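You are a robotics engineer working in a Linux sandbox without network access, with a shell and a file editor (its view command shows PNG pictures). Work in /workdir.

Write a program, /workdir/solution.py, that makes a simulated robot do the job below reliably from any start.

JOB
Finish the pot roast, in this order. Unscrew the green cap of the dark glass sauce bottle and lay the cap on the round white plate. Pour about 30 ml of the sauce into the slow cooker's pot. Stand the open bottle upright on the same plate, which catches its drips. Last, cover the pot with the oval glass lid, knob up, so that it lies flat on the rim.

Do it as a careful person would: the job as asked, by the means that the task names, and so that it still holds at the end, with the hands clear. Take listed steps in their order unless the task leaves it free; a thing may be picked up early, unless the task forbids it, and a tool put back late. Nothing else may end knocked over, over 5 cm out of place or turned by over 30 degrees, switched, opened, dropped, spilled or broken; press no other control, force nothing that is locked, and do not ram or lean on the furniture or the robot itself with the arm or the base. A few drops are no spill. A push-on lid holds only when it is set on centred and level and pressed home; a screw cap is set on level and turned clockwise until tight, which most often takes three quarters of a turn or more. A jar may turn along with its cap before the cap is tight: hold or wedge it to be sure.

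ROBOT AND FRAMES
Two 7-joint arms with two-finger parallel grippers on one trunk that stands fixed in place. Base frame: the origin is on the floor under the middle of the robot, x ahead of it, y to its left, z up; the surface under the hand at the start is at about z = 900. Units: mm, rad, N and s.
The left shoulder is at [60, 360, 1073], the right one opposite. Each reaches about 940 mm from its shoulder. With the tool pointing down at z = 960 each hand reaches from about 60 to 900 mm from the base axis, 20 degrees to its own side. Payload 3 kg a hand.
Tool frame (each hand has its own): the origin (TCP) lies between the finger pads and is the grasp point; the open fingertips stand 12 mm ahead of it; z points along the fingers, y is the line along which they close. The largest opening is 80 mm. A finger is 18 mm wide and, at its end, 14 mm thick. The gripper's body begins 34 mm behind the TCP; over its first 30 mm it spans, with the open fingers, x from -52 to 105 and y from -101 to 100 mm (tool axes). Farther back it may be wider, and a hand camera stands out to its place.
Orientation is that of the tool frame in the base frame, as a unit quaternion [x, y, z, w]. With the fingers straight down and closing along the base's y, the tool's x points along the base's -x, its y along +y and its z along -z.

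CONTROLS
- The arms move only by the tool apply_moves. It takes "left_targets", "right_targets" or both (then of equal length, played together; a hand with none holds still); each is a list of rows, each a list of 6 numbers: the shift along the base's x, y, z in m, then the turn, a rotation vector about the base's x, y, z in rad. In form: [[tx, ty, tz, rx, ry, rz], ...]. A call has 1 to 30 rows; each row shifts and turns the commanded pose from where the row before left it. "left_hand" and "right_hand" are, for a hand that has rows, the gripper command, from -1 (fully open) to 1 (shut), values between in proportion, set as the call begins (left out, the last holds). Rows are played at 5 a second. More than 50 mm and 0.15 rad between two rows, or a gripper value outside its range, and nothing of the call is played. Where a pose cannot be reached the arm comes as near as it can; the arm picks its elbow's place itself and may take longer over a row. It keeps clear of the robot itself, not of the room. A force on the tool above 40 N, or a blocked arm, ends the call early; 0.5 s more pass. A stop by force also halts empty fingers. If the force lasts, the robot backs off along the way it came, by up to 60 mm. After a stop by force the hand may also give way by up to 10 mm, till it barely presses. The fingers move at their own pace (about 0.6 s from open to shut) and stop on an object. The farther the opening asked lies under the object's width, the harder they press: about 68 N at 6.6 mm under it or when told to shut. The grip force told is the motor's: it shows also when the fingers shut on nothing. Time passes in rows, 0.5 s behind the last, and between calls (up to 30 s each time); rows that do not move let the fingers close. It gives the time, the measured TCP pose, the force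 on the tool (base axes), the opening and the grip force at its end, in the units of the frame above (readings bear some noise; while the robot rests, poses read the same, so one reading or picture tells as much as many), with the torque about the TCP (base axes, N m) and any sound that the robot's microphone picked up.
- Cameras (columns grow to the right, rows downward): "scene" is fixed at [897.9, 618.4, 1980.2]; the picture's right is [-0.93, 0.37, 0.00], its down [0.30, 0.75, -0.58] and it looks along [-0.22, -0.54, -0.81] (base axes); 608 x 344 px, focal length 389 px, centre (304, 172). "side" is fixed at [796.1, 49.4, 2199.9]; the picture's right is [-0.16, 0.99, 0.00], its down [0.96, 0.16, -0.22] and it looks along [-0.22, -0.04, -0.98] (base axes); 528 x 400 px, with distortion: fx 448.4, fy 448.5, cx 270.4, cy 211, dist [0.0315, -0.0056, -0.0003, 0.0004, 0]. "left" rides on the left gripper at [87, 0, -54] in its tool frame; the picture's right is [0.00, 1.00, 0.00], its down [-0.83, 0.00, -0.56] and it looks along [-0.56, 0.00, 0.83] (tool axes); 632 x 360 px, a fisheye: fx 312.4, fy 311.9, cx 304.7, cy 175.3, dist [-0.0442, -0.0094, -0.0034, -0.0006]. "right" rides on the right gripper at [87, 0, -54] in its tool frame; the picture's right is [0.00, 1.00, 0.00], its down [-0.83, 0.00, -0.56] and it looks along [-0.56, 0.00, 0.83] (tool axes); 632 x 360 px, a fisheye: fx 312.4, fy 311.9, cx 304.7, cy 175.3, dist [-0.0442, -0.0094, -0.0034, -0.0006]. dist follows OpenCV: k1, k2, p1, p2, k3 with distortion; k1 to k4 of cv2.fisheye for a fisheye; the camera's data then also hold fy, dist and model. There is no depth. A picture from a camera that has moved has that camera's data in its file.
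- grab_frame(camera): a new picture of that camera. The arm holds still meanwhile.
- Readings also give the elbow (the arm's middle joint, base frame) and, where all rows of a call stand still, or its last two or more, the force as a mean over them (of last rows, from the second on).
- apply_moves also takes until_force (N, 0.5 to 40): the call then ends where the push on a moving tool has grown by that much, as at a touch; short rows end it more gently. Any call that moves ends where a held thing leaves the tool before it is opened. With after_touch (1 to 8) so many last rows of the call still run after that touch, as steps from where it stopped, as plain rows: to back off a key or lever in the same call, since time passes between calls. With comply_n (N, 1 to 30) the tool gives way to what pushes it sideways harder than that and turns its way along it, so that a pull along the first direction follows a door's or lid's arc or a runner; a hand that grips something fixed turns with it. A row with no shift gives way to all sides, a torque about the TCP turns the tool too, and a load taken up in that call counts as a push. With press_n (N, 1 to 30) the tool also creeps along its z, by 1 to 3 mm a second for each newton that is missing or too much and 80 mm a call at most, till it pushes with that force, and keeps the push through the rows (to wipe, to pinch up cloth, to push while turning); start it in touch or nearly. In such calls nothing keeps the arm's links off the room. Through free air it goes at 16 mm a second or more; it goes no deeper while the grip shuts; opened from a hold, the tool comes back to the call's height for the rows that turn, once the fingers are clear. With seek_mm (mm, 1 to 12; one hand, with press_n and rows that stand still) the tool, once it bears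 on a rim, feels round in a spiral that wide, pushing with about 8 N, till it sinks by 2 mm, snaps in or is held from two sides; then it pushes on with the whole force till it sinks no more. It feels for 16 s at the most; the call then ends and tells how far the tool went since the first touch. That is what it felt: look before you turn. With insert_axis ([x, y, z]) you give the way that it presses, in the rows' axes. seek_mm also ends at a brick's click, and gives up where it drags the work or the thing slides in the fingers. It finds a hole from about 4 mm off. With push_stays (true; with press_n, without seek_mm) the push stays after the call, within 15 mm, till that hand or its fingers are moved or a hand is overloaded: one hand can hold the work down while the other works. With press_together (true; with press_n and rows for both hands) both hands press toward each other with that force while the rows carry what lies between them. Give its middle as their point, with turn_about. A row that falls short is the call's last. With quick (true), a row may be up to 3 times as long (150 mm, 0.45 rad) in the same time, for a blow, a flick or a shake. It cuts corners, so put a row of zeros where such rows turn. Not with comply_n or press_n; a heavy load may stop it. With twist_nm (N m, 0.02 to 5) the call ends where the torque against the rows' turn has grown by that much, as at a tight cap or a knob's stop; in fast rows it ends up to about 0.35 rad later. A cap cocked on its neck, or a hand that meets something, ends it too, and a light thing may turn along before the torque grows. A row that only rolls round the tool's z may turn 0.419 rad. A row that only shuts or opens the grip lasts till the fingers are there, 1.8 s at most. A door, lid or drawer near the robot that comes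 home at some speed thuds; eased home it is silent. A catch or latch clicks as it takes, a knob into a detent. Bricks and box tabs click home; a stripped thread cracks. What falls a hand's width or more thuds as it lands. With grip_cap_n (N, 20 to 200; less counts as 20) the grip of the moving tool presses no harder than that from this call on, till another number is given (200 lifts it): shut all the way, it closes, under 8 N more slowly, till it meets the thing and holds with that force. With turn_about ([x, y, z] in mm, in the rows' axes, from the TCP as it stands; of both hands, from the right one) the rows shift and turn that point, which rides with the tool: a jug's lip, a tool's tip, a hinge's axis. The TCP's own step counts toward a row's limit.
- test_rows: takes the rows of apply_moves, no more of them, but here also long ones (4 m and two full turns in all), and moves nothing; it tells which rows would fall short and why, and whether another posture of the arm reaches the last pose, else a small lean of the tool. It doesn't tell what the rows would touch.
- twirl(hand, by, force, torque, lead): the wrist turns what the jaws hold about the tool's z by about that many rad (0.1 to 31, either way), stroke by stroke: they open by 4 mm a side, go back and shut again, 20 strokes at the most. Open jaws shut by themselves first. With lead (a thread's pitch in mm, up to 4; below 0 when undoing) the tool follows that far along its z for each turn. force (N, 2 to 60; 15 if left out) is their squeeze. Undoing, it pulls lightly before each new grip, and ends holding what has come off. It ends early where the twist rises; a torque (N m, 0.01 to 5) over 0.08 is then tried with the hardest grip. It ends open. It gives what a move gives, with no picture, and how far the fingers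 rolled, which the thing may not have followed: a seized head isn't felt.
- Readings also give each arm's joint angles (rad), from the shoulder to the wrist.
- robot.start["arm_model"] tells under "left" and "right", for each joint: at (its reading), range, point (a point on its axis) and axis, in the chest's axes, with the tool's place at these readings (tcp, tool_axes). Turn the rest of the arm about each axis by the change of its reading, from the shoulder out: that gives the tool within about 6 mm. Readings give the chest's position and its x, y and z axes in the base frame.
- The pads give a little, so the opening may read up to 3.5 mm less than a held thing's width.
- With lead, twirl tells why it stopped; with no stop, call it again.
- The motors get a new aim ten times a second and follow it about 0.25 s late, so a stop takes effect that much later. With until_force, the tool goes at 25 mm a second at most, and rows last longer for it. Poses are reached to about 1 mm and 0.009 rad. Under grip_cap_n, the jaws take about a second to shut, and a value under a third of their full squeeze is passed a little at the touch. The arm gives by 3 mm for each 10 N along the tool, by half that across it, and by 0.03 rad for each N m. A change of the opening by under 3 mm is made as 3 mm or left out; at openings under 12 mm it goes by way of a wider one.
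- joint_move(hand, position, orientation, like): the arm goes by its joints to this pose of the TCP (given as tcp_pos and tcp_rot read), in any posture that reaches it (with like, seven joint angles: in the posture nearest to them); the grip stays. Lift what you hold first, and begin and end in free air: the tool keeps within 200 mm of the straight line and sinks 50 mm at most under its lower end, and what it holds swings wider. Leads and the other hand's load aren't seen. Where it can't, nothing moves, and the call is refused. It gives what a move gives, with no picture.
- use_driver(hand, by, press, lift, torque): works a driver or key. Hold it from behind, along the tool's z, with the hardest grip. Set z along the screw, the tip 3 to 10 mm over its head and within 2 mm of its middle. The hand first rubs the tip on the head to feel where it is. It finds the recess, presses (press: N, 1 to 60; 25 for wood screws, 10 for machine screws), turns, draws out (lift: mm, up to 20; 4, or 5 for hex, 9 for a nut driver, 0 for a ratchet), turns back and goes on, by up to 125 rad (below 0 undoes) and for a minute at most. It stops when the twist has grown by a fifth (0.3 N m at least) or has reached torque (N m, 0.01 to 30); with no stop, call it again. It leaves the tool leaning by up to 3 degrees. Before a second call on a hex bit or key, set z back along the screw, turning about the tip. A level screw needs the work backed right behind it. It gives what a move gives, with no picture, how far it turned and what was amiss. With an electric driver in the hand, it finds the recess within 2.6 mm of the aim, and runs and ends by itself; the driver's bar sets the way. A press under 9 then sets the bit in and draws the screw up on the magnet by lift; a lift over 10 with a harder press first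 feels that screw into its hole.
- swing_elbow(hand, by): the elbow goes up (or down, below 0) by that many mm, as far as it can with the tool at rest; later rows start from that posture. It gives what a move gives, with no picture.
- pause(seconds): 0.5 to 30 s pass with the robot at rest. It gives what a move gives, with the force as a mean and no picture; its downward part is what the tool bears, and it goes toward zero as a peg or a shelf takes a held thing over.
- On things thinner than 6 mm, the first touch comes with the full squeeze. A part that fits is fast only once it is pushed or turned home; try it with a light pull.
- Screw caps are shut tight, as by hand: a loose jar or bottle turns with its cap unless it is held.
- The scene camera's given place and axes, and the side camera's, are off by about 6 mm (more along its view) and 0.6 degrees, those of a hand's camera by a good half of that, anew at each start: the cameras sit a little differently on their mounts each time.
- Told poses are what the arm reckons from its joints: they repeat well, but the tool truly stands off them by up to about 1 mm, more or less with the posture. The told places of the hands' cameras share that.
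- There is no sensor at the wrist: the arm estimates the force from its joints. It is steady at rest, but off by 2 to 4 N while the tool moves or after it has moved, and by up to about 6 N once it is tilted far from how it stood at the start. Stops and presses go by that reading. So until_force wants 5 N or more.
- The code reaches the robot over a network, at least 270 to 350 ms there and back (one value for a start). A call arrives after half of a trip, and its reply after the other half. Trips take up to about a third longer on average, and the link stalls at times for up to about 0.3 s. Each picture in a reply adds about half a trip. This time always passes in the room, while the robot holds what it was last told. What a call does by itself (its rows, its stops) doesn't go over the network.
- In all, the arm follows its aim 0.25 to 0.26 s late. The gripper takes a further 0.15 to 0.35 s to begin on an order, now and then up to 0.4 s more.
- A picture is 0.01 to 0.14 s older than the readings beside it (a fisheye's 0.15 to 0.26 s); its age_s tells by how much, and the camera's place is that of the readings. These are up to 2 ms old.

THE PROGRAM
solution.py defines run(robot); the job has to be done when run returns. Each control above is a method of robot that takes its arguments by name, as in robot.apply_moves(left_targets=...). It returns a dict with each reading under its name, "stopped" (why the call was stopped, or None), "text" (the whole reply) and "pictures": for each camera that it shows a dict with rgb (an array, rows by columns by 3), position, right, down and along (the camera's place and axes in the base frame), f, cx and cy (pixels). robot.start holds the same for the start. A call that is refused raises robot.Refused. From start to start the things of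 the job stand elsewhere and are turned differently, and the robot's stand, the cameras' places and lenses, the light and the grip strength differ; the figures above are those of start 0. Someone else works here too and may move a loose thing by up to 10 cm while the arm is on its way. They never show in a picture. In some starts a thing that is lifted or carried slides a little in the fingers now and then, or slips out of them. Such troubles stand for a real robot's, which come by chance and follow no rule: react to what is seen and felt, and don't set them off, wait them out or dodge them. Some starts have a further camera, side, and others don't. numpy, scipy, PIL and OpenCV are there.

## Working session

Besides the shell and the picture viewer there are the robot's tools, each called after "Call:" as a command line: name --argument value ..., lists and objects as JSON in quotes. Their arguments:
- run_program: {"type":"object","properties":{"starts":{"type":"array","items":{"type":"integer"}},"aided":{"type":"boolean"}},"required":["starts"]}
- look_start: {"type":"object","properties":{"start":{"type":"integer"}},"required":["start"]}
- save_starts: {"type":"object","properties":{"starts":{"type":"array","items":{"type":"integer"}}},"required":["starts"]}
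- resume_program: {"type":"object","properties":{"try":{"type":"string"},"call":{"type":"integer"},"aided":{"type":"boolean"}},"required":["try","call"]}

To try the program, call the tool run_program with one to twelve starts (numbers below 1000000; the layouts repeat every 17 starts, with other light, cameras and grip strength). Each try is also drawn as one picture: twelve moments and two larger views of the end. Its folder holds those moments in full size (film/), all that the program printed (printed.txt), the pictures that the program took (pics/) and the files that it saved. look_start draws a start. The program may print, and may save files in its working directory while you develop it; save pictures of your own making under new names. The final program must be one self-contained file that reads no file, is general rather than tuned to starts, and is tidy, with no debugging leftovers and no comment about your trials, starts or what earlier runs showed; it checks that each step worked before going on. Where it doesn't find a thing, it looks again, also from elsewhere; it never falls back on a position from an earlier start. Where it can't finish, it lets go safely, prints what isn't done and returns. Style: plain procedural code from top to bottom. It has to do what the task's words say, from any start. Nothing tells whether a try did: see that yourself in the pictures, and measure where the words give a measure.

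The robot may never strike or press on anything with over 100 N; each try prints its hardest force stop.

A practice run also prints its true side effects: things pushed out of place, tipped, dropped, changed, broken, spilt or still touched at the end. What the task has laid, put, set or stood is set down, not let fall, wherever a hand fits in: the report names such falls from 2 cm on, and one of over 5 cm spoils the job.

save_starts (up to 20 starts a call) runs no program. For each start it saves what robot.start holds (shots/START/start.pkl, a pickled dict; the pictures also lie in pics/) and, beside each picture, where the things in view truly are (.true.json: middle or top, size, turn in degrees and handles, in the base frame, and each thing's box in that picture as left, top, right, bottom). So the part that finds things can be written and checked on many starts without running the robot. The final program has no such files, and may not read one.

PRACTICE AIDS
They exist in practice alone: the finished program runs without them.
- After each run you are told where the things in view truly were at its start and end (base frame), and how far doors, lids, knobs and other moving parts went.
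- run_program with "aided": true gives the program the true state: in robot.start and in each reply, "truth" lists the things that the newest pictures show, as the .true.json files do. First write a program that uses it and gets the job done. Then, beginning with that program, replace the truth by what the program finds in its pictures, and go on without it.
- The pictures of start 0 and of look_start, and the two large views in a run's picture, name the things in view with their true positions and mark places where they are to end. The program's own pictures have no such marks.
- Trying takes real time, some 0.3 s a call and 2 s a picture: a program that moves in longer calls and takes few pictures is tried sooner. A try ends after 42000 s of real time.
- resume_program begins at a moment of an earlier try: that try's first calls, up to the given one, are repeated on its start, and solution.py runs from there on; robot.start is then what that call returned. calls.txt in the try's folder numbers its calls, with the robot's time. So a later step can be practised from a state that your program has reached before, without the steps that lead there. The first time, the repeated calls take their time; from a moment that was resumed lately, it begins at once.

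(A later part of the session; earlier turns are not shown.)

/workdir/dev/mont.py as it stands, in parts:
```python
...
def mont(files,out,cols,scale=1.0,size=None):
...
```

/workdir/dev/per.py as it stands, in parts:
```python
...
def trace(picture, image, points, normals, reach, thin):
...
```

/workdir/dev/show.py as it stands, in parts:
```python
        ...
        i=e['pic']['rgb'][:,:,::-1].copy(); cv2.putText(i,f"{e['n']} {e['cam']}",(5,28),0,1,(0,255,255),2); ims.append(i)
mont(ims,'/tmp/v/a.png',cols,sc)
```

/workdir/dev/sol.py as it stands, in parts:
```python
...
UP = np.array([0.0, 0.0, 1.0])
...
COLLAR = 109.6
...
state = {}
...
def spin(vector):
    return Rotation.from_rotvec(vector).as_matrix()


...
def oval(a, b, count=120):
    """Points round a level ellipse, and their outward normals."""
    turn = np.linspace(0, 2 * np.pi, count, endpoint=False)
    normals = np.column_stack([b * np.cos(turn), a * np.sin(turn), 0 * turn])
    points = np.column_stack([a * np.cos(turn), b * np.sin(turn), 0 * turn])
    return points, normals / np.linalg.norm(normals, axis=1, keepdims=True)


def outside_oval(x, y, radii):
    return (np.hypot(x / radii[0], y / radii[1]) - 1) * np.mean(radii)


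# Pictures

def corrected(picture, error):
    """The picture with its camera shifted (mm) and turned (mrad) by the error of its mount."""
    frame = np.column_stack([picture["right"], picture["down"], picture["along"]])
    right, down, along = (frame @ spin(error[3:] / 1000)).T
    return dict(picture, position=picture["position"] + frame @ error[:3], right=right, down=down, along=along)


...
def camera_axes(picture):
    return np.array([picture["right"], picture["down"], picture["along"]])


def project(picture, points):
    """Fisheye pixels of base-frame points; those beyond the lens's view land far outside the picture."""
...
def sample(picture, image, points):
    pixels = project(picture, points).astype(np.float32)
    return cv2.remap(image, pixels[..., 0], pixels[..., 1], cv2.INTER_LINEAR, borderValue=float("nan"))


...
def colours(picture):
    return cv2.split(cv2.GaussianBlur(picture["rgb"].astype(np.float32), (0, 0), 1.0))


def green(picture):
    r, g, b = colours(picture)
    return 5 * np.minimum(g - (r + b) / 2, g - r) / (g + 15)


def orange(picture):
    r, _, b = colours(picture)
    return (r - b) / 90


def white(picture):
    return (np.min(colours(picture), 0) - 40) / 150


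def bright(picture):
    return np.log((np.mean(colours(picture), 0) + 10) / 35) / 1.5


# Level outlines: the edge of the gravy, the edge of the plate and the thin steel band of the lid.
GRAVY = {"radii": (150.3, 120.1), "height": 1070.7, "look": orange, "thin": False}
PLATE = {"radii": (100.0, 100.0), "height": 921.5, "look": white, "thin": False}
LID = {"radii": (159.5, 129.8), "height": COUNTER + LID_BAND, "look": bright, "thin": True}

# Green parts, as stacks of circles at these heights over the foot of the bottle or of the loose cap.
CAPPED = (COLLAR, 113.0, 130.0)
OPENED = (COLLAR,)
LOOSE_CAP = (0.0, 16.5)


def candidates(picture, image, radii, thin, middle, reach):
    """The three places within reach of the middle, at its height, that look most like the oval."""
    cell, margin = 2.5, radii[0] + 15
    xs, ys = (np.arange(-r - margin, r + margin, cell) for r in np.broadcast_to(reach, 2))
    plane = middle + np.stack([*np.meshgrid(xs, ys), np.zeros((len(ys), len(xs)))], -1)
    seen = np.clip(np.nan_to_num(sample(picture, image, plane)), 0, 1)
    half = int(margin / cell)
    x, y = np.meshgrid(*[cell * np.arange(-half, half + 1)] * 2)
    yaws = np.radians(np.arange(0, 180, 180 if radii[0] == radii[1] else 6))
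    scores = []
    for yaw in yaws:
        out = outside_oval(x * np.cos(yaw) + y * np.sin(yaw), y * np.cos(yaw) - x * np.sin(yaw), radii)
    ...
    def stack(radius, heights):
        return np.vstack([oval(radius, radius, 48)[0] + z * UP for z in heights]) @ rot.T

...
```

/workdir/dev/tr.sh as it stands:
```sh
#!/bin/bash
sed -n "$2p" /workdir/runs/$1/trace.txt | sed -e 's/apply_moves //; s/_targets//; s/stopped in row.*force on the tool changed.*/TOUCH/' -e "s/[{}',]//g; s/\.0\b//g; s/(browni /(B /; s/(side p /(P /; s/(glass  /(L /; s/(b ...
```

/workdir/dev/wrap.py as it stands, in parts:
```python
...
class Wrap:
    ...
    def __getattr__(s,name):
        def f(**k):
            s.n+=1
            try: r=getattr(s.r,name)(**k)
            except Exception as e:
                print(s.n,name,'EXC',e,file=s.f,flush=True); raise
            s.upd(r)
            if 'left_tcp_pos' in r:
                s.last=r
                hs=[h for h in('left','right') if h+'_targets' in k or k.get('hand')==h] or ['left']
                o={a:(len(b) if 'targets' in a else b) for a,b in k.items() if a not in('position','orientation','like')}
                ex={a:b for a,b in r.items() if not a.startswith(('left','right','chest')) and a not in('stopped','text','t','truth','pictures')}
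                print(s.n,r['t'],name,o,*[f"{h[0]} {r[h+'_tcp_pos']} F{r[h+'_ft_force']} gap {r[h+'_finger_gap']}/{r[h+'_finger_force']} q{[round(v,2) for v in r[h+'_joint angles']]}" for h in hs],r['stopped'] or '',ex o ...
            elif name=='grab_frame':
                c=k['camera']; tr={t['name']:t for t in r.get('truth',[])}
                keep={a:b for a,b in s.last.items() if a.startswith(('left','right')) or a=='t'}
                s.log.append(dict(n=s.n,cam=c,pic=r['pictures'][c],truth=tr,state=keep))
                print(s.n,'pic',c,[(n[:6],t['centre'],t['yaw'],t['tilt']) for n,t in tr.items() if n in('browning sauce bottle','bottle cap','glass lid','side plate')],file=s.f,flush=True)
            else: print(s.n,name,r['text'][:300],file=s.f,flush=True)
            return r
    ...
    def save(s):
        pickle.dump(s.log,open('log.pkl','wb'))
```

Call:
run_program --starts '[9,12,16,2]' --aided true

```text
start 9: the program ran to its end; ended at 115 s after 67 calls; force stops 0; side effects: none; picture: runs/014_start9/film.png
truly, at the start (base frame, mm): browning sauce bottle middle [553.0, -61.0, 963.0], turned -175.0 degrees; side plate middle [378.0, -167.0, 910.0], turned 108.0 degrees; slow cooker pot middle [750.0, 100.0, 1036.0], turned -90.0 degrees; glass lid middle [742.0, -346.0, 938.0], turned -2.0 degrees; pot rim top [750.0, 100.0, 1092.0], turned -90.0 degrees; onion piece middle [674.0, 177.0, 1065.0], turned -162.0 degrees; onion piece middle [669.0, 104.0, 1066.0], turned -6.0 degrees; onion piece middle [694.0, 82.0, 1066.0], turned -128.0 degrees; onion piece middle [728.0, 229.0, 1066.0], turned -82.0 degrees; onion piece middle [708.0, 40.0, 1065.0], turned -114.0 degrees; heat dial middle [586.0, 145.0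, 972.0], turned to -60.0 degrees (shut -60.0, open 60.0); bottle cap middle [553.0, -61.0, 1021.0], turned -175.0 degrees
truly, at the end (base frame, mm): browning sauce bottle middle [553.0, -61.0, 963.0], turned -175.0 degrees; side plate middle [378.0, -167.0, 910.0], turned 108.0 degrees; slow cooker pot middle [750.0, 100.0, 1036.0], turned -90.0 degrees; glass lid middle [742.0, -346.0, 938.0], turned -2.0 degrees; pot rim top [750.0, 100.0, 1092.0], turned -90.0 degrees
truly, parts that move: heat dial turns from -60 (shut) to 60 (open) degrees: -60 at the start, -60 to -60 on the way, -60 at the end; clear key slides from 0 (shut) to 2 (open) mm: -0 at the start, -0 to -0 on the way, -0 at the end; timer key slides from 0 (shut) to 2 (open) mm: -0 at the start, -0 to -0 on the way, -0 at the end
mount [-0.9  0.9  0.6 -6.   3.2 -0.9] [-3.3  0.7 -2.3 -3.2  7.1  8.9] [ 750.3   99.4 1070.7] 89.7 [ 378.1 -167.1  921.5]
TROUBLE take_bottle the bottle is no longer where it stood ger_force: 0.1
right_joint angles: [0.087, -0.45, -0.316, 1.801, -0.14, 1.768, -1.798]
right_elbow: [-3.8, -391.0, 1391.9]
left joints allow a turn about the tool's z of: [5.585, -0.524]
chest position: [0.2, -0.1, 1073.1]
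chest axes: [[1.0, 0.0, -0.0001], [0.0, 1.0, 0.0001], [0.0001, -0.0001, 1.0]]
TROUBLE take_bottle the bottle is no longer where it stood er_force: 0.0
right_joint angles: [0.087, -0.452, -0.316, 1.801, -0.14, 1.768, -1.798]
right_elbow: [-4.9, -391.0, 1392.0]
left joints allow a turn about the tool's z of: [5.236, -0.698]
chest position: [0.2, -0.1, 1073.1]
chest axes: [[1.0, 0.0, -0.0001], [0.0, 1.0, 0.0001], [0.0001, -0.0001, 1.0]]
TROUBLE take_bottle the bottle is no longer where it stood ht_finger_force: 0.1
right_joint angles: [0.087, -0.452, -0.316, 1.801, -0.141, 1.77, -1.799]
right_elbow: [-5.0, -391.2, 1392.0]
left joints allow a turn about the tool's z of: [5.585, -0.698]
chest position: [0.2, -0.1, 1073.1]
chest axes: [[1.0, 0.0, -0.0001], [0.0, 1.0, 0.0], [0.0001, 0.0, 1.0]]
Not done: take_bottle

start 12: the program ran to its end; ended at 203 s after 114 calls; force stops 0; side effects: browning is still touched; picture: runs/014_start12/film.png
truly, at the start (base frame, mm): browning sauce bottle middle [529.0, 128.0, 963.0], turned -52.0 degrees; side plate middle [403.0, -279.0, 910.0], turned 53.0 degrees; slow cooker pot middle [750.0, 150.0, 1036.0], turned -90.0 degrees; glass lid middle [742.0, -296.0, 938.0], turned -2.0 degrees; pot rim top [750.0, 150.0, 1092.0], turned -90.0 degrees; bottle cap middle [529.0, 128.0, 1021.0], turned -52.0 degrees; onion piece middle [669.0, 154.0, 1066.0], turned -6.0 degrees; onion piece middle [674.0, 227.0, 1065.0], turned -162.0 degrees; onion piece middle [694.0, 132.0, 1066.0], turned -128.0 degrees; onion piece middle [728.0, 279.0, 1066.0], turned -82.0 degrees; heat dial middle [586.0, 195.0, 972.0], turned to -60.0 degrees (shut -60.0, open 60.0)
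truly, at the end (base frame, mm): browning sauce bottle middle [385.0, -147.0, 1030.0], turned -52.0 degrees; side plate middle [403.0, -279.0, 910.0], turned 53.0 degrees; slow cooker pot middle [750.0, 150.0, 1036.0], turned -90.0 degrees; glass lid middle [742.0, -296.0, 938.0], turned -2.0 degrees; pot rim top [750.0, 150.0, 1092.0], turned -90.0 degrees; bottle cap middle [441.0, -280.0, 914.0], turned 116.0 degrees; oval measuring spoon middle [706.0, -66.0, 904.0], turned -168.0 degrees; wooden spoon middle [738.0, -130.0, 908.0], turned 1.0 degrees; heat dial middle [586.0, 195.0, 972.0], turned to -60.0 degrees (shut -60.0, open 60.0); onion piece middle [669.0, 154.0, 1066.0], turned -6.0 degrees; onion piece middle [694.0, 132.0, 1066.0], turned -128.0 degrees
truly, parts that move: heat dial turns from -60 (shut) to 60 (open) degrees: -60 at the start, -60 to -60 on the way, -60 at the end; crockery cupboard drawer slides from 0 (shut) to 475 (open) mm: 0 at the start, 0 to 0 on the way, 0 at the end; timer key slides from 0 (shut) to 2 (open) mm: -0 at the start, -0 to -0 on the way, -0 at the end; clear key slides from 0 (shut) to 2 (open) mm: -0 at the start, -0 to -0 on the way, -0 at the end
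mount [-0.7  1.8 -3.6 -2.7 -0.5 -3.3] [-2.3  0.3  2.2  6.3  7.  -1.7] [ 751.5  149.1 1070.7] 89.5 [ 403.4 -277.9  921.5]
neck [41.7  0.6  0.5]
neck [41.8  0.3  0.7]
neck [41.8  0.9  0.4]
plate again (array([ 404.94384381, -277.8064558 ,  921.5       ]), array([[ 1.00000000e+00, -2.63644158e-07,  0.00000000e+00],
       [ 2.63644158e-07,  1.00000000e+00,  0.00000000e+00],
       [ 0.00000000e+00,  0.00000000e+00,  1.00000000e+00]]))
cap at [ 442.8557378  -278.66294803  906.        ]
neck [41.8  0.5 -0.3]
neck [41.7  0.6 -0.5]
TROUBLE stand_bottle the neck of the bottle is not in view ght_finger_force: 0.2
right_joint angles: [0.291, -0.255, -0.358, 1.55, -0.089, 1.831, -1.648]
right_elbow: [63.8, -388.8, 1398.0]
left joints allow a turn about the tool's z of: [4.014, -3.316]
chest position: [0.1, 0.0, 1073.0]
chest axes: [[1.0, -0.0001, 0.0], [0.0001, 1.0, 0.0], [0.0, 0.0, 1.0]]
TROUBLE stand_bottle the neck of the bottle is not in view 37.8
right_finger_force: 0.0
right_joint angles: [0.291, -0.255, -0.358, 1.55, -0.089, 1.831, -1.648]
right_elbow: [63.8, -388.8, 1398.0]
left joints allow a turn about the tool's z of: [4.014, -3.316]
chest position: [0.1, 0.0, 1073.0]
chest axes: [[1.0, 0.0, 0.0], [0.0, 1.0, 0.0], [0.0, 0.0, 1.0]]
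Not done: stand_bottle

start 16: the program ran to its end; ended at 326 s after 172 calls; force stops 0; side effects: none; picture: runs/014_start16/film.png
truly, at the start (base frame, mm): browning sauce bottle middle [531.0, 226.0, 963.0], turned 76.0 degrees; side plate middle [377.0, -118.0, 910.0], turned 9.0 degrees; slow cooker pot middle [750.0, 200.0, 1036.0], turned -90.0 degrees; glass lid middle [742.0, -246.0, 938.0], turned -2.0 degrees; pot rim top [750.0, 200.0, 1092.0], turned -90.0 degrees; bottle cap middle [531.0, 226.0, 1021.0], turned 76.0 degrees
truly, at the end (base frame, mm): browning sauce bottle middle [358.0, -118.0, 969.0], turned 75.0 degrees; side plate middle [377.0, -118.0, 910.0], turned 9.0 degrees; slow cooker pot middle [750.0, 200.0, 1036.0], turned -90.0 degrees; glass lid middle [751.0, 199.0, 1131.0], turned 90.0 degrees; pot rim top [750.0, 200.0, 1092.0], turned -90.0 degrees; celery slice middle [677.0, 308.0, 1065.0], turned -137.0 degrees; onion piece middle [681.0, 299.0, 1066.0], turned -26.0 degrees; onion piece middle [695.0, 314.0, 1065.0], turned -9.0 degrees; onion piece middle [707.0, 324.0, 1066.0], turned -21.0 degrees; onion piece middle [674.0, 277.0, 1065.0], turned -162.0 degrees; onion piece middle [697.0, 302.0, 1065.0], turned -1.0 degrees; onion piece middle [728.0, 329.0, 1066.0], turned -82.0 degrees
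truly, parts that move: heat dial turns from -60 (shut) to 60 (open) degrees: -60 at the start, -60 to -60 on the way, -60 at the end; timer key slides from 0 (shut) to 2 (open) mm: -0 at the start, -0 to -0 on the way, -0 at the end; clear key slides from 0 (shut) to 2 (open) mm: -0 at the start, -0 to -0 on the way, -0 at the end; crockery cupboard drawer slides from 0 (shut) to 475 (open) mm: 0 at the start, 0 to 0 on the way, 0 at the end
mount [ 0.3 -1.3  3.5 -5.4 -1.2  5.3] [ 3.2  2.7 -4.4 -8.6 -0.2  1.6] [ 750.   199.7 1070.7] 90.2 [ 377.1 -118.3  921.5]
neck [42.9  0.8 -1.1]
neck [43.2  0.9 -1.3]
neck [43.9  1.  -1.3]
plate again (array([ 375.50831838, -117.29299983,  921.5       ]), array([[ 1.00000000e+00, -5.46843264e-06,  0.00000000e+00],
       [ 5.46843264e-06,  1.00000000e+00,  0.00000000e+00],
       [ 0.00000000e+00,  0.00000000e+00,  1.00000000e+00]]))
cap at [ 415.56253273 -117.16953621  906.        ]
neck [42.6  0.8 -1.5]
neck [43.5  0.7 -2.4]
neck [51.9 -2.  -9.6]
bottle at [ 358.14400957 -120.2458548   906.        ]
lid in hand (array([-1. , -9.6, -0.9]), array([-3.4, -0. ,  6. ]))
lid in hand (array([-2.8, -4.4,  0.6]), array([-1.1,  0.2,  0.8]))
lid in hand (array([ 2.8, 13.7,  3.5]), array([ 5.1, -0.2, -7.7]))
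pot [ 750.   199.7 1070.7] [ 749.7  199.4 1070.7]
lid in hand (array([  1.6, -15.8,  -1.1]), array([-5.8, -1.7,  7.5]))
lid in hand (array([  6.8, -49.1,  -0. ]), array([-18.1,  -2. ,  31.2]))
error [ 1.2 -0.2 -0.9]
lid in hand (array([-1.6,  6.5,  2.9]), array([ 2.8,  1.2, -4.3]))
lid in hand (array([-1.2, 11.2,  4.2]), array([ 4.2,  1.3, -6.3]))
seated (array([ 0. , -1.1, -0.5]), array([-0.008, -0.004,  1.   ]))

start 2: the program ran to its end; ended at 160 s after 97 calls; force stops 0; side effects: none; picture: runs/014_start2/film.png
truly, at the start (base frame, mm): browning sauce bottle middle [342.0, 216.0, 963.0], turned 129.0 degrees; side plate middle [389.0, -235.0, 910.0], turned 0.0 degrees; slow cooker pot middle [700.0, 150.0, 1036.0], turned -90.0 degrees; glass lid middle [692.0, -296.0, 938.0], turned -2.0 degrees; pot rim top [700.0, 150.0, 1092.0], turned -90.0 degrees; onion piece middle [619.0, 154.0, 1066.0], turned -6.0 degrees; onion piece middle [624.0, 227.0, 1065.0], turned -162.0 degrees; bottle cap middle [342.0, 216.0, 1021.0], turned 129.0 degrees; onion piece middle [644.0, 132.0, 1066.0], turned -128.0 degrees; onion piece middle [678.0, 279.0, 1066.0], turned -82.0 degrees; heat dial middle [536.0, 195.0, 972.0], turned to -60.0 degrees (shut -60.0, open 60.0); beef roast middle [699.0, 175.0, 1026.0], turned -91.0 degrees; carrot slice middle [770.0, 218.0, 1064.0], turned -58.0 degrees; onion piece middle [746.0, 73.0, 1065.0], turned -45.0 degrees
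truly, at the end (base frame, mm): browning sauce bottle middle [342.0, 216.0, 963.0], turned 129.0 degrees; side plate middle [389.0, -235.0, 910.0], turned 0.0 degrees; slow cooker pot middle [700.0, 150.0, 1036.0], turned -90.0 degrees; glass lid middle [692.0, -296.0, 938.0], turned -2.0 degrees; pot rim top [700.0, 150.0, 1092.0], turned -90.0 degrees; onion piece middle [678.0, 279.0, 1066.0], turned -82.0 degrees; onion piece middle [624.0, 227.0, 1065.0], turned -162.0 degrees; bottle cap middle [342.0, 216.0, 1021.0], turned 129.0 degrees
truly, parts that move: heat dial turns from -60 (shut) to 60 (open) degrees: -60 at the start, -60 to -60 on the way, -60 at the end; clear key slides from 0 (shut) to 2 (open) mm: -0 at the start, -0 to -0 on the way, -0 at the end; timer key slides from 0 (shut) to 2 (open) mm: -0 at the start, -0 to -0 on the way, -0 at the end; dial turns from 0 (shut) to 355 (open) degrees: 0 at the start, 0 to 0 on the way, 0 at the end
mount [ 3.1  3.1 -2.9 -3.4 -4.9 -4.3] [ 0.5 -1.1 -4.9 -9.7 -3.9  5.5] [ 702.1  148.9 1070.7] 90.7 [ 389.3 -234.6  921.5]
TROUBLE take_bottle the bottle is no longer where it stood t_finger_force: 0.0
right_joint angles: [0.431, -0.527, -0.529, 1.798, -0.264, 1.801, -1.674]
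right_elbow: [-10.9, -438.1, 1382.1]
left joints allow a turn about the tool's z of: [3.84, -1.571]
chest position: [0.0, -0.0, 1072.8]
chest axes: [[1.0, 0.0, 0.0001], [0.0, 1.0, 0.0], [-0.0001, 0.0, 1.0]]
TROUBLE take_bottle the bottle is no longer where it stood _finger_force: 0.1
right_joint angles: [0.417, -0.522, -0.522, 1.796, -0.258, 1.799, -1.681]
right_elbow: [-11.0, -436.0, 1383.1]
left joints allow a turn about the tool's z of: [3.84, -1.571]
chest position: [-0.2, -0.0, 1072.8]
chest axes: [[1.0, 0.0, 0.0003], [0.0, 1.0, 0.0], [-0.0003, 0.0, 1.0]]
TROUBLE take_bottle the bottle is no longer where it stood _finger_force: 0.1
right_joint angles: [0.431, -0.525, -0.531, 1.796, -0.264, 1.801, -1.674]
right_elbow: [-11.1, -438.2, 1381.9]
left joints allow a turn about the tool's z of: [3.84, -1.571]
chest position: [-0.1, -0.0, 1072.8]
chest axes: [[1.0, 0.0, 0.0002], [0.0, 1.0, 0.0], [-0.0002, 0.0, 1.0]]
Not done: take_bottle
```

```bash
cd /workdir; cat > solution.py <<'E'
import sys; sys.path.insert(0,'/workdir/dev')
import sol, wrap
def run(robot):
    w=wrap.Wrap(robot); sol.state['dry']=True; w.hook(sol)
    try: sol.run(w)
    finally: w.save()
E
cat >> dev/wrap.py <<'E'
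    def hook(s,sol):
        s.sol=sol; np.set_printoptions(precision=1,suppress=True,linewidth=200)
        def p(*a):
            print('#',*a,file=s.f,flush=True)
            if str(a[0]).startswith(('Not done','Done','TROUBLE')): print(s.n,*a[:3])
        sol.print=p
E
sed -i "s/s.log.append(dict(n=s.n,cam=c,pic=r\['pictures'\]\[c\],truth=tr,state=keep))/s.log.append(dict(n=s.n,cam=c,pic=r['pictures'][c],truth=tr,state=keep,mount=dict(s.sol.state['mount']).get(c) if 'sol' in s.__dict__ else None))/" dev/wrap.py
grep -n pic runs/014_start9/trace.txt | sed -n '7,14p' | cut -c1-60;  grep -n pic runs/014_start2/trace.txt | sed -n '7,14p' | cut -c1-60; grep -n pic runs/014_start12/trace.txt | tail -10| cut -c1-160; grep pic runs/014_start16/trace.txt | tail -22| cut -c1-12 | tr '\n' ' '
```

```text
14:14 pic right [('browni', [553.0, -61.0, 963.0], -175.0, 0
16:16 pic right [('browni', [553.0, -61.0, 963.0], -175.0, 0
18:18 pic left [('browni', [553.0, -61.0, 963.0], -175.0, 0)
20:20 pic right [('browni', [553.0, -61.0, 963.0], -175.0, 0
24:24 pic left [('browni', [553.0, -61.0, 963.0], -175.0, 0)
25:25 pic left [('browni', [553.0, -61.0, 963.0], -175.0, 0)
26:26 pic right [('browni', [553.0, -61.0, 963.0], -175.0, 0
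27:27 pic scene [('browni', [553.0, -61.0, 963.0], -175.0, 0
14:14 pic right [('browni', [342.0, 216.0, 963.0], 129.0, 0)
16:16 pic right [('browni', [342.0, 216.0, 963.0], 129.0, 0)
18:18 pic left [('browni', [342.0, 216.0, 963.0], 129.0, 0),
20:20 pic right [('browni', [342.0, 216.0, 963.0], 129.0, 0)
23:23 pic left [('browni', [342.0, 216.0, 963.0], 129.0, 0),
25:25 pic left [('browni', [342.0, 216.0, 963.0], 129.0, 0),
27:27 pic left [('browni', [342.0, 216.0, 963.0], 129.0, 0),
31:31 pic left [('browni', [342.0, 216.0, 963.0], 129.0, 0),
102:102 pic right [('browni', [431.0, 121.0, 1211.0], -52.0, 0), ('side p', [403.0, -279.0, 910.0], 53.0, 0), ('glass ', [742.0, -296.0, 938.0], -2.0, 0)]
104:104 pic left [('browni', [385.0, -147.0, 1031.0], -52.0, 0), ('side p', [403.0, -279.0, 910.0], 53.0, 0), ('glass ', [742.0, -296.0, 938.0], -2.0, 0), ('bot
105:105 pic left [('browni', [385.0, -147.0, 1031.0], -52.0, 0), ('side p', [403.0, -279.0, 910.0], 53.0, 0), ('glass ', [742.0, -296.0, 938.0], -2.0, 0), ('bot
106:106 pic right [('browni', [385.0, -147.0, 1030.0], -52.0, 0), ('side p', [403.0, -279.0, 910.0], 53.0, 0), ('glass ', [742.0, -296.0, 938.0], -2.0, 0), ('bo
107:107 pic scene [('browni', [385.0, -147.0, 1031.0], -52.0, 0), ('side p', [403.0, -279.0, 910.0], 53.0, 0), ('glass ', [742.0, -296.0, 938.0], -2.0, 0), ('bo
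109:109 pic right [('browni', [385.0, -147.0, 1031.0], -52.0, 0), ('side p', [403.0, -279.0, 910.0], 53.0, 0), ('glass ', [742.0, -296.0, 938.0], -2.0, 0), ('bo
111:111 pic left [('browni', [385.0, -147.0, 1031.0], -52.0, 0), ('side p', [403.0, -279.0, 910.0], 53.0, 0), ('glass ', [742.0, -296.0, 938.0], -2.0, 0), ('bot
112:112 pic left [('browni', [385.0, -147.0, 1030.0], -52.0, 0), ('side p', [403.0, -279.0, 910.0], 53.0, 0), ('glass ', [742.0, -296.0, 938.0], -2.0, 0), ('bot
113:113 pic right [('browni', [385.0, -147.0, 1030.0], -52.0, 0), ('side p', [403.0, -279.0, 910.0], 53.0, 0), ('glass ', [742.0, -296.0, 938.0], -2.0, 0), ('bo
114:114 pic scene [('browni', [385.0, -147.0, 1031.0], -52.0, 0), ('side p', [403.0, -279.0, 910.0], 53.0, 0), ('glass ', [742.0, -296.0, 938.0], -2.0, 0), ('bo
112 pic righ 114 pic left 116 pic righ 121 pic left 122 pic righ 128 pic righ 131 pic righ 133 pic righ 135 pic righ 138 pic righ 140 pic righ 142 pic righ 149 pic left 151 pic left 154 pic left 156 pic left 158 pic left 161 pic left 163 pic left 165 pic left 167 pic left 171 pic left 
```

```bash
cd /workdir; cat > dev/gm.py <<'E'
import sys; sys.path.insert(0,'/workdir/dev')
from sol import *; from data import *; from mont import mont
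ims=[]
for a in sys.argv[1:]:
    r,ns=a.split(':'); L={e['n']:e for e in log(r)}
    for n in ns.split(','):
        p=L[int(n)]['pic']; i=p['rgb'][:,:,::-1].copy(); j=i.copy(); j[green(p)>.5]=(0,255,0)
        i=np.hstack([i[:,200:420],j[:,200:420]]); cv2.putText(i,f"{r} {n}",(5,20),0,.6,(0,255,255),2); ims.append(i)
mont(ims,'/tmp/v/a.png',4,1)
E
python dev/gm.py 014_start9:24 014_start2:25,27,31 014_start12:104 014_start16:114,121; grep -n 'pic' runs/014_start16/trace.txt | sed -n '18,26p' | cut -c1-70;  dev/tr.sh 014_start2 22,30 150
```

```text
48:48 pic left [('browni', [433.0, 45.0, 963.0], 76.0, 0), ('side p', 
50:50 pic left [('browni', [433.0, 45.0, 963.0], 76.0, 0), ('side p', 
53:53 pic left [('browni', [432.0, 45.0, 963.0], 76.0, 0), ('side p', 
56:56 pic left [('browni', [430.0, 43.0, 990.0], 76.0, 0), ('side p', 
59:59 pic right [('browni', [430.0, 43.0, 990.0], 76.0, 0), ('side p',
90:90 pic left [('browni', [430.0, 42.0, 991.0], 75.0, 0), ('side p', 
94:94 pic right [('browni', [430.0, 213.0, 991.0], 75.0, 0), ('side p'
96:96 pic right [('browni', [430.0, 213.0, 991.0], 75.0, 0), ('side p'
101:101 pic right [('browni', [430.0, 213.0, 991.0], 75.0, 0), ('side 
22 40.2 left: 15 l [599 329.3 1369.5] F[-1.2 -0.7 1.9] gap 80/0.1 q[0.15 0.1 -0.11 1.16 0.02 1.88 0.05]  
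23 pic left [(B [342 216 963] 129 0) (P [389 -235 910] 0 0) (L [692 -296 938] -2 0)]
24 43.1 left: 8 l [478.9 78.9 1370.2] F[0.8 1.4 0.7] gap 80/0 q[0.41 -0.04 0.17 1.33 0.01 1.84 0.58]  
25 pic left [(B [342 216 963] 129 0) (P [389 -235 910] 0 0) (L [692 -296 938] -2 0) (C [342 216 1021] 129 0)]
26 47.4 left: 15 l [559.6 149.6 1370.5] F[0.1 -1.8 0.6] gap 80/0.1 q[0.3 0.11 0.11 1.14 -0.01 1.9 -1.16]  
27 pic left [(B [342 216 963] 129 0) (P [389 -235 910] 0 0) (L [692 -296 938] -2 0)]
28 49.1 left: 2 left_hand: -1 l [559.6 149.3 1370.4] F[0.2 -2 0.6] gap 80/0.1 q[0.3 0.11 0.11 1.14 -0.01 1.9 -1.16]  
29 53.2 joint_move hand: left l [429.8 180.3 1260] F[3.8 0.4 0.7] gap 80/0.1 q[-0.23 -0.54 0.11 2.55 1.57 1.72 1.13]  
30 56.2 left: 11 l [361.9 326.1 1095.2] F[2.6 0.4 1.1] gap 80/0 q[-0.34 -0.19 -0.21 2.6 0.97 2 0.61]  
```

View /tmp/v/a.png

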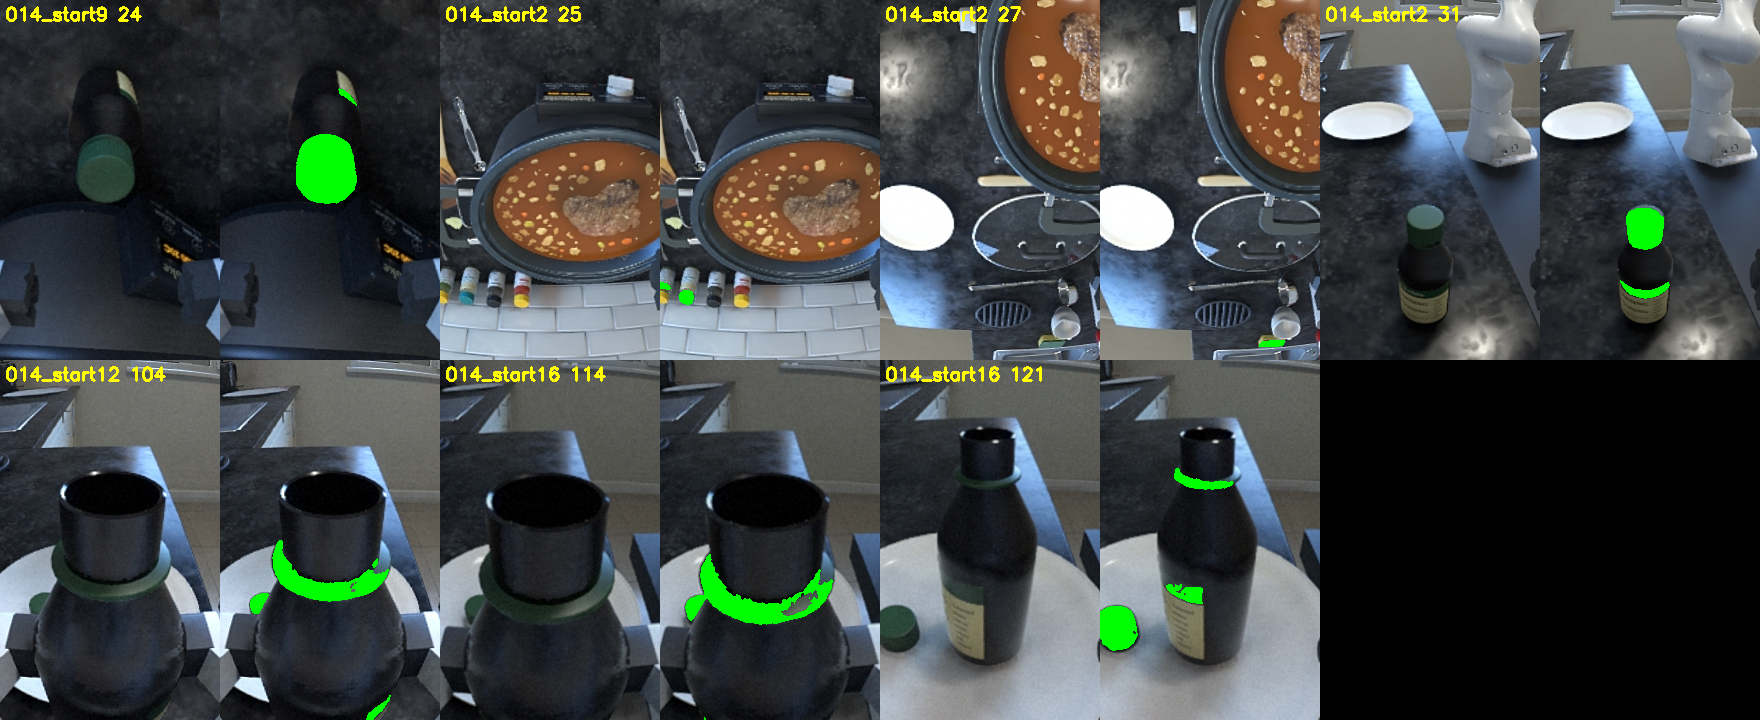

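```bash
cd /workdir; python - <<'E'
s=open('dev/sol.py').read()
a=s.index('def green(picture):'); b=s.index('# Moves')
s=s[:a]+'''def green(picture):
    r, g, b = colours(picture)
    return 7 * np.minimum(g - (r + b) / 2, g - r) / (g + 60)


def orange(picture):
    r, _, b = colours(picture)
    return (r - b) / 90


def white(picture):
    return (np.min(colours(picture), 0) - 40) / 150


def bright(picture):
    return np.log((np.mean(colours(picture), 0) + 10) / 35)


# Each thing is found by an oval part of it: its radii, its lowest and highest level over the thing's
# foot, and what sets it off in a picture. The lid's steel band is a line, the others are solid.
GRAVY = {"radii": (150.3, 120.1), "levels": (170.7, 170.7), "look": orange}
PLATE = {"radii": (100.0, 100.0), "levels": (21.5, 21.5), "look": white}
LID = {"radii": (159.5, 129.8), "levels": (9.3, 9.3), "look": bright}
CAPPED = {"radii": (13.8, 13.8), "levels": (COLLAR, 130.0), "look": green}
OPENED = {"radii": (13.8, 13.8), "levels": (COLLAR, COLLAR), "look": green}
LOOSE_CAP = {"radii": (13.8, 13.8), "levels": (0.0, 16.5), "look": green}


def candidates(picture, shape, near, reach):
    """The three places within reach of the foot given, and at its height, that look most like the shape."""
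    radii, cell, level = shape["radii"], 2.5, np.mean(shape["levels"]) * UP
    half = int((radii[0] + 15) / cell)
    xs, ys = (np.arange(-r - half * cell, r + (half + 1) * cell, cell) for r in np.broadcast_to(reach, 2))
    feet = near + np.stack([*np.meshgrid(xs, ys), np.zeros((len(ys), len(xs)))], -1)
    seen = np.clip(np.nan_to_num(sample(picture, shape["look"](picture), feet + level)), 0, 1.5 if shape is LID else 1)
    x, y = np.meshgrid(*[cell * np.arange(-half, half + 1)] * 2)
    yaws, scores = np.radians(np.arange(0, 180, 180 if radii[0] == radii[1] else 6)), []
    for yaw in yaws:
        out = np.hypot((x * np.cos(yaw) + y * np.sin(yaw)) / radii[0], (y * np.cos(yaw) - x * np.sin(yaw)) / radii[1])
        out = (out - 1) * np.mean(radii)
        on, off = (abs(out) < 3, abs(abs(out) - 8) < 3) if shape is LID else (abs(out + 7) <= 7, abs(out - 7) < 7)
        scores.append(cv2.matchTemplate(seen, (on / on.sum() - off / off.sum()).astype(np.float32), cv2.TM_CCORR))
    scores = np.array(scores)
    for _ in range(3):
        turn, row, column = np.unravel_index(scores.argmax(), scores.shape)
        yield feet[row + half, column + half], spin(yaws[turn] * UP)
        scores[:, max(row - 10, 0):row + 11, max(column - 10, 0):column + 11] = -9


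def unit(vectors):
    return vectors / np.linalg.norm(vectors, axis=-1, keepdims=True)


def edges(picture, shape, foot, rot, reach):
    """Points of the shape's silhouette, and for each the plane through the camera in which an edge shows near it."""
    points, outward = oval(*shape["radii"])
    facing = np.sum(((picture["position"] - foot) @ rot - points) * outward, 1) > 0
    points[:, 2] = np.where(facing, *shape["levels"])
    rays, tangents = foot + points @ rot.T - picture["position"], np.cross(UP, outward) @ rot.T
    grain = min(0.5, 0.7 * np.median(np.linalg.norm(rays, axis=1)) / picture["f"]) if shape is not LID else 0.5
    steps = np.arange(-reach - 10 * grain, reach + 10.1 * grain, grain)
    across = rays[:, None] + steps[:, None] * unit(np.cross(rays, tangents))[:, None]
    profiles = sample(picture, shape["look"](picture), picture["position"] + across)
    if shape is LID:
        smooth = gaussian_filter1d(profiles, 2)
        strength = smooth[:, 10:-10] - np.maximum(smooth[:, :-20], smooth[:, 20:])
    else:
        strength = -7 * gaussian_filter1d(profiles, 2, order=1)[:, 10:-10]
    clear = np.flatnonzero(strength.max(1) > 0.15)
    planes = unit(np.cross(across[clear, 10 + strength[clear].argmax(1)], tangents[clear]))
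    return points[clear], planes @ camera_axes(picture).T


def misfit(picture, seen, foot, rot):
    """How far, in pixels, each point of a silhouette lies from its edge."""
    rays = foot + seen[0] @ rot.T - picture["position"]
    return np.sum(unit(rays) * (seen[1] @ camera_axes(picture)), 1) * picture["f"]


def fit(picture, shape, foot, rot=np.eye(3), freedom=None):
    """Foot and axes of a shape near the guess, or None. Its freedom is a list of shifts and turns; else it lies level."""
    freedom = np.diag([20, 20, 0, 0, 0, 0.15])[[0, 1, 5]] if freedom is None else np.array(freedom)
    change = np.zeros(len(freedom))

    def placed(change):
        return foot + change @ freedom[:, :3], spin(change @ freedom[:, 3:]) @ rot

    for reach in (8, 5, 3):
        seen = edges(picture, shape, *placed(change), reach)
        if len(seen[0]) < 30:
            return None
        change = least_squares(lambda c: np.r_[misfit(picture, seen, *placed(c)), c], change,
                               loss="cauchy", f_scale=reach / 3, max_nfev=20).x
    pixel = np.linalg.norm(foot + shape["levels"][0] * rot[:, 2] - picture["position"]) / picture["f"]
    close = abs(misfit(picture, seen, *placed(change))) < 1 + (0.8 if state["calibrated"] else 2) / pixel
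    if state.get("why"): print(len(close), close.sum(), np.median(abs(misfit(picture, seen, *placed(change)))).round(2), end=" ")
    return placed(change) if close.sum() >= (70 if shape in (CAPPED, LOOSE_CAP) else 30) and close.mean() > 0.6 else None


def find(picture, shape, near, reach):
    """Foot and axes of a shape that stands level within reach of the foot given, or None."""
    return next(filter(None, (fit(picture, shape, *guess) for guess in candidates(picture, shape, near, reach))), None)


'''+s[b:]
s=s.replace('''def outside_oval(x, y, radii):
    return (np.hypot(x / radii[0], y / radii[1]) - 1) * np.mean(radii)


''','')
open('dev/sol.py','w').write(s)
E
cat > /tmp/t2.py <<'E'
import sys,time,re; sys.path.insert(0,'/workdir/dev')
from sol import *; import sol; from data import *
np.set_printoptions(precision=1,suppress=True,linewidth=170)
state['calibrated']=True; state['why']=True
for r in sys.argv[1:]:
    line=[l for l in open(f'/workdir/runs/{r}/printed.txt').readlines()+open(f'/workdir/runs/{r}/trace.txt').readlines() if 'mount' in l][0]
    m=[np.array(g.split(),float) for g in re.findall(r'\[([^\]]*)\]',line)][:2]; M=dict(left=m[0],right=m[1])
    for e in log(r):
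        if e['cam'] not in M or e['n']<17: continue
        p=corrected(e['pic'],M[e['cam']]); T=e['truth']
        if 'browning sauce bottle' not in T or T['browning sauce bottle']['tilt']>3: continue
        foot=C(T['browning sauce bottle'])-63*UP; d=np.linalg.norm(foot+120*UP-p['position']); u,v=project(p,foot+120*UP)
        on='bottle cap' in e['all'] and np.linalg.norm(C(e['all']['bottle cap'])-foot-121*UP)<5
        if not(20<u<610 and 10<v<300) or (not on and (d>160 or e['cam']=='right')): continue
        print('\n',r[4:],e['n'],e['cam'][0],'capped' if on else 'open',round(d),end=' : ')
        if d>90 and on: f=find(p,CAPPED,foot+[3,2,0],100)
        elif d>90: f=fit(p,OPENED,foot+[1,1,0])
        else: f=fit(p,CAPPED if on else OPENED,foot+[1,1,1],freedom=np.diag([20,20,20,0,0,0])[:3])
        print(f and f[0]-foot,end='')
E
OMP_NUM_THREADS=1 timeout 300 python /tmp/t2.py 014_start2 014_start12 014_start16 | head -70
```

```text
 start2 18 l capped 482 : 120 120 0.59 [ 1.9 -0.4  0. ]
 start2 27 l capped 465 : 120 120 0.32 [ 2.9 -1.2  0. ]
 start2 31 l capped 234 : 120 120 0.33 [-1.7  0.6  0. ]
 start2 33 l capped 142 : 95 79 0.25 [-2.6  0.7  0. ]
 start2 34 l capped 142 : 92 77 0.42 [-2.7  0.3  0. ]
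 start2 42 l capped 540 : 120 120 0.28 [ 1.2 -0.7  0. ]
 start2 45 l capped 482 : 120 120 0.36 [ 2.3 -0.9  0. ]
 start2 54 l capped 465 : 120 120 0.29 [ 2.8 -1.2  0. ]
 start2 58 l capped 234 : 120 120 0.13 [-1.9  0.6  0. ]
 start2 60 l capped 141 : 91 73 0.4 [-2.8  0.1  0. ]
 start2 61 l capped 141 : 97 80 0.43 [-2.4  0.7  0. ]
 start2 69 l capped 539 : 120 118 0.23 [ 1.5 -1.7  0. ]
 start2 72 l capped 482 : 120 120 0.56 [ 2.6 -0.2  0. ]
 start2 81 l capped 464 : 120 120 0.03 [ 2.6 -1.1  0. ]
 start2 85 l capped 235 : 120 115 0.04 [-2.   0.8  0. ]
 start2 87 l capped 142 : 92 77 0.31 [-2.6  0.7  0. ]
 start2 88 l capped 142 : 96 81 0.39 [-2.6  1.   0. ]
 start2 96 l capped 540 : 120 120 0.32 [ 1.4 -2.1  0. ]
 start12 18 l capped 503 : 120 120 0.25 [ 1.2 -3.6  0. ]
 start12 24 l capped 162 : 120 120 0.51 [0.3 0.2 0. ]
 start12 26 l capped 109 : 120 120 0.5 [-0.7  0.2  0. ]
 start12 42 l capped 234 : 120 118 0.07 [0.2 0.7 0. ]
 start12 44 l capped 142 : 113 104 0.45 [-0.5  0.   0. ]
 start12 46 l capped 68 : 107 106 0.25 [-0.4 -0.3  0.3]
 start12 49 l capped 66 : 113 107 0.43 [-0.9 -0.8 -0. ]
 start12 52 l capped 66 : 120 120 0.57 [-0.5 -1.2  0.2]
 start12 55 r capped 151 : 120 120 0.19 [-0.6  0.3  0. ]
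 start12 80 l open 66 : 98 83 0.93 [-1.2  0.8  1.8]
 start12 104 l open 66 : 87 80 1.02 [-0.7  0.5  1.3]
 start12 105 l open 66 : 92 82 0.93 [-0.7  0.3  1. ]
 start12 111 l open 66 : 97 87 0.98 [-0.7  0.7  1.5]
 start12 112 l open 67 : 92 85 0.69 [-0.6  0.1  1.7]
 start16 18 l capped 445 : 120 112 0.38 [-0.9 -0.1  0. ]
 start16 24 l capped 157 : 120 120 0.38 [-1.4  0.5  0. ]
 start16 26 l capped 106 : 120 119 0.94 [-1.   0.6  0. ]
 start16 42 l capped 405 : 120 120 0.76 [-0.1  0.4  0. ]
 start16 46 l capped 229 : 120 117 0.5 [-0.5  1.4  0. ]
 start16 48 l capped 135 : 120 110 1.37 [-1.  -1.8  0. ]
 start16 50 l capped 61 : 119 116 0.6 [-1.1  0.8  2. ]
 start16 53 l capped 60 : 119 119 0.35 [-0.5  0.7  1.7]
 start16 56 l capped 60 : 120 120 0.35 [-0.9 -0.1  2.2]
 start16 59 r capped 158 : 120 120 0.07 [-0.6 -1.   0. ]
 start16 90 l open 60 : 97 74 0.92 [-1.1  1.9  3. ]
 start16 114 l open 60 : 90 81 0.85 [-0.5  1.3  2.7]
 start16 121 l open 127 : 103 69 0.69 [-0.5 -1.8  0. ]
```

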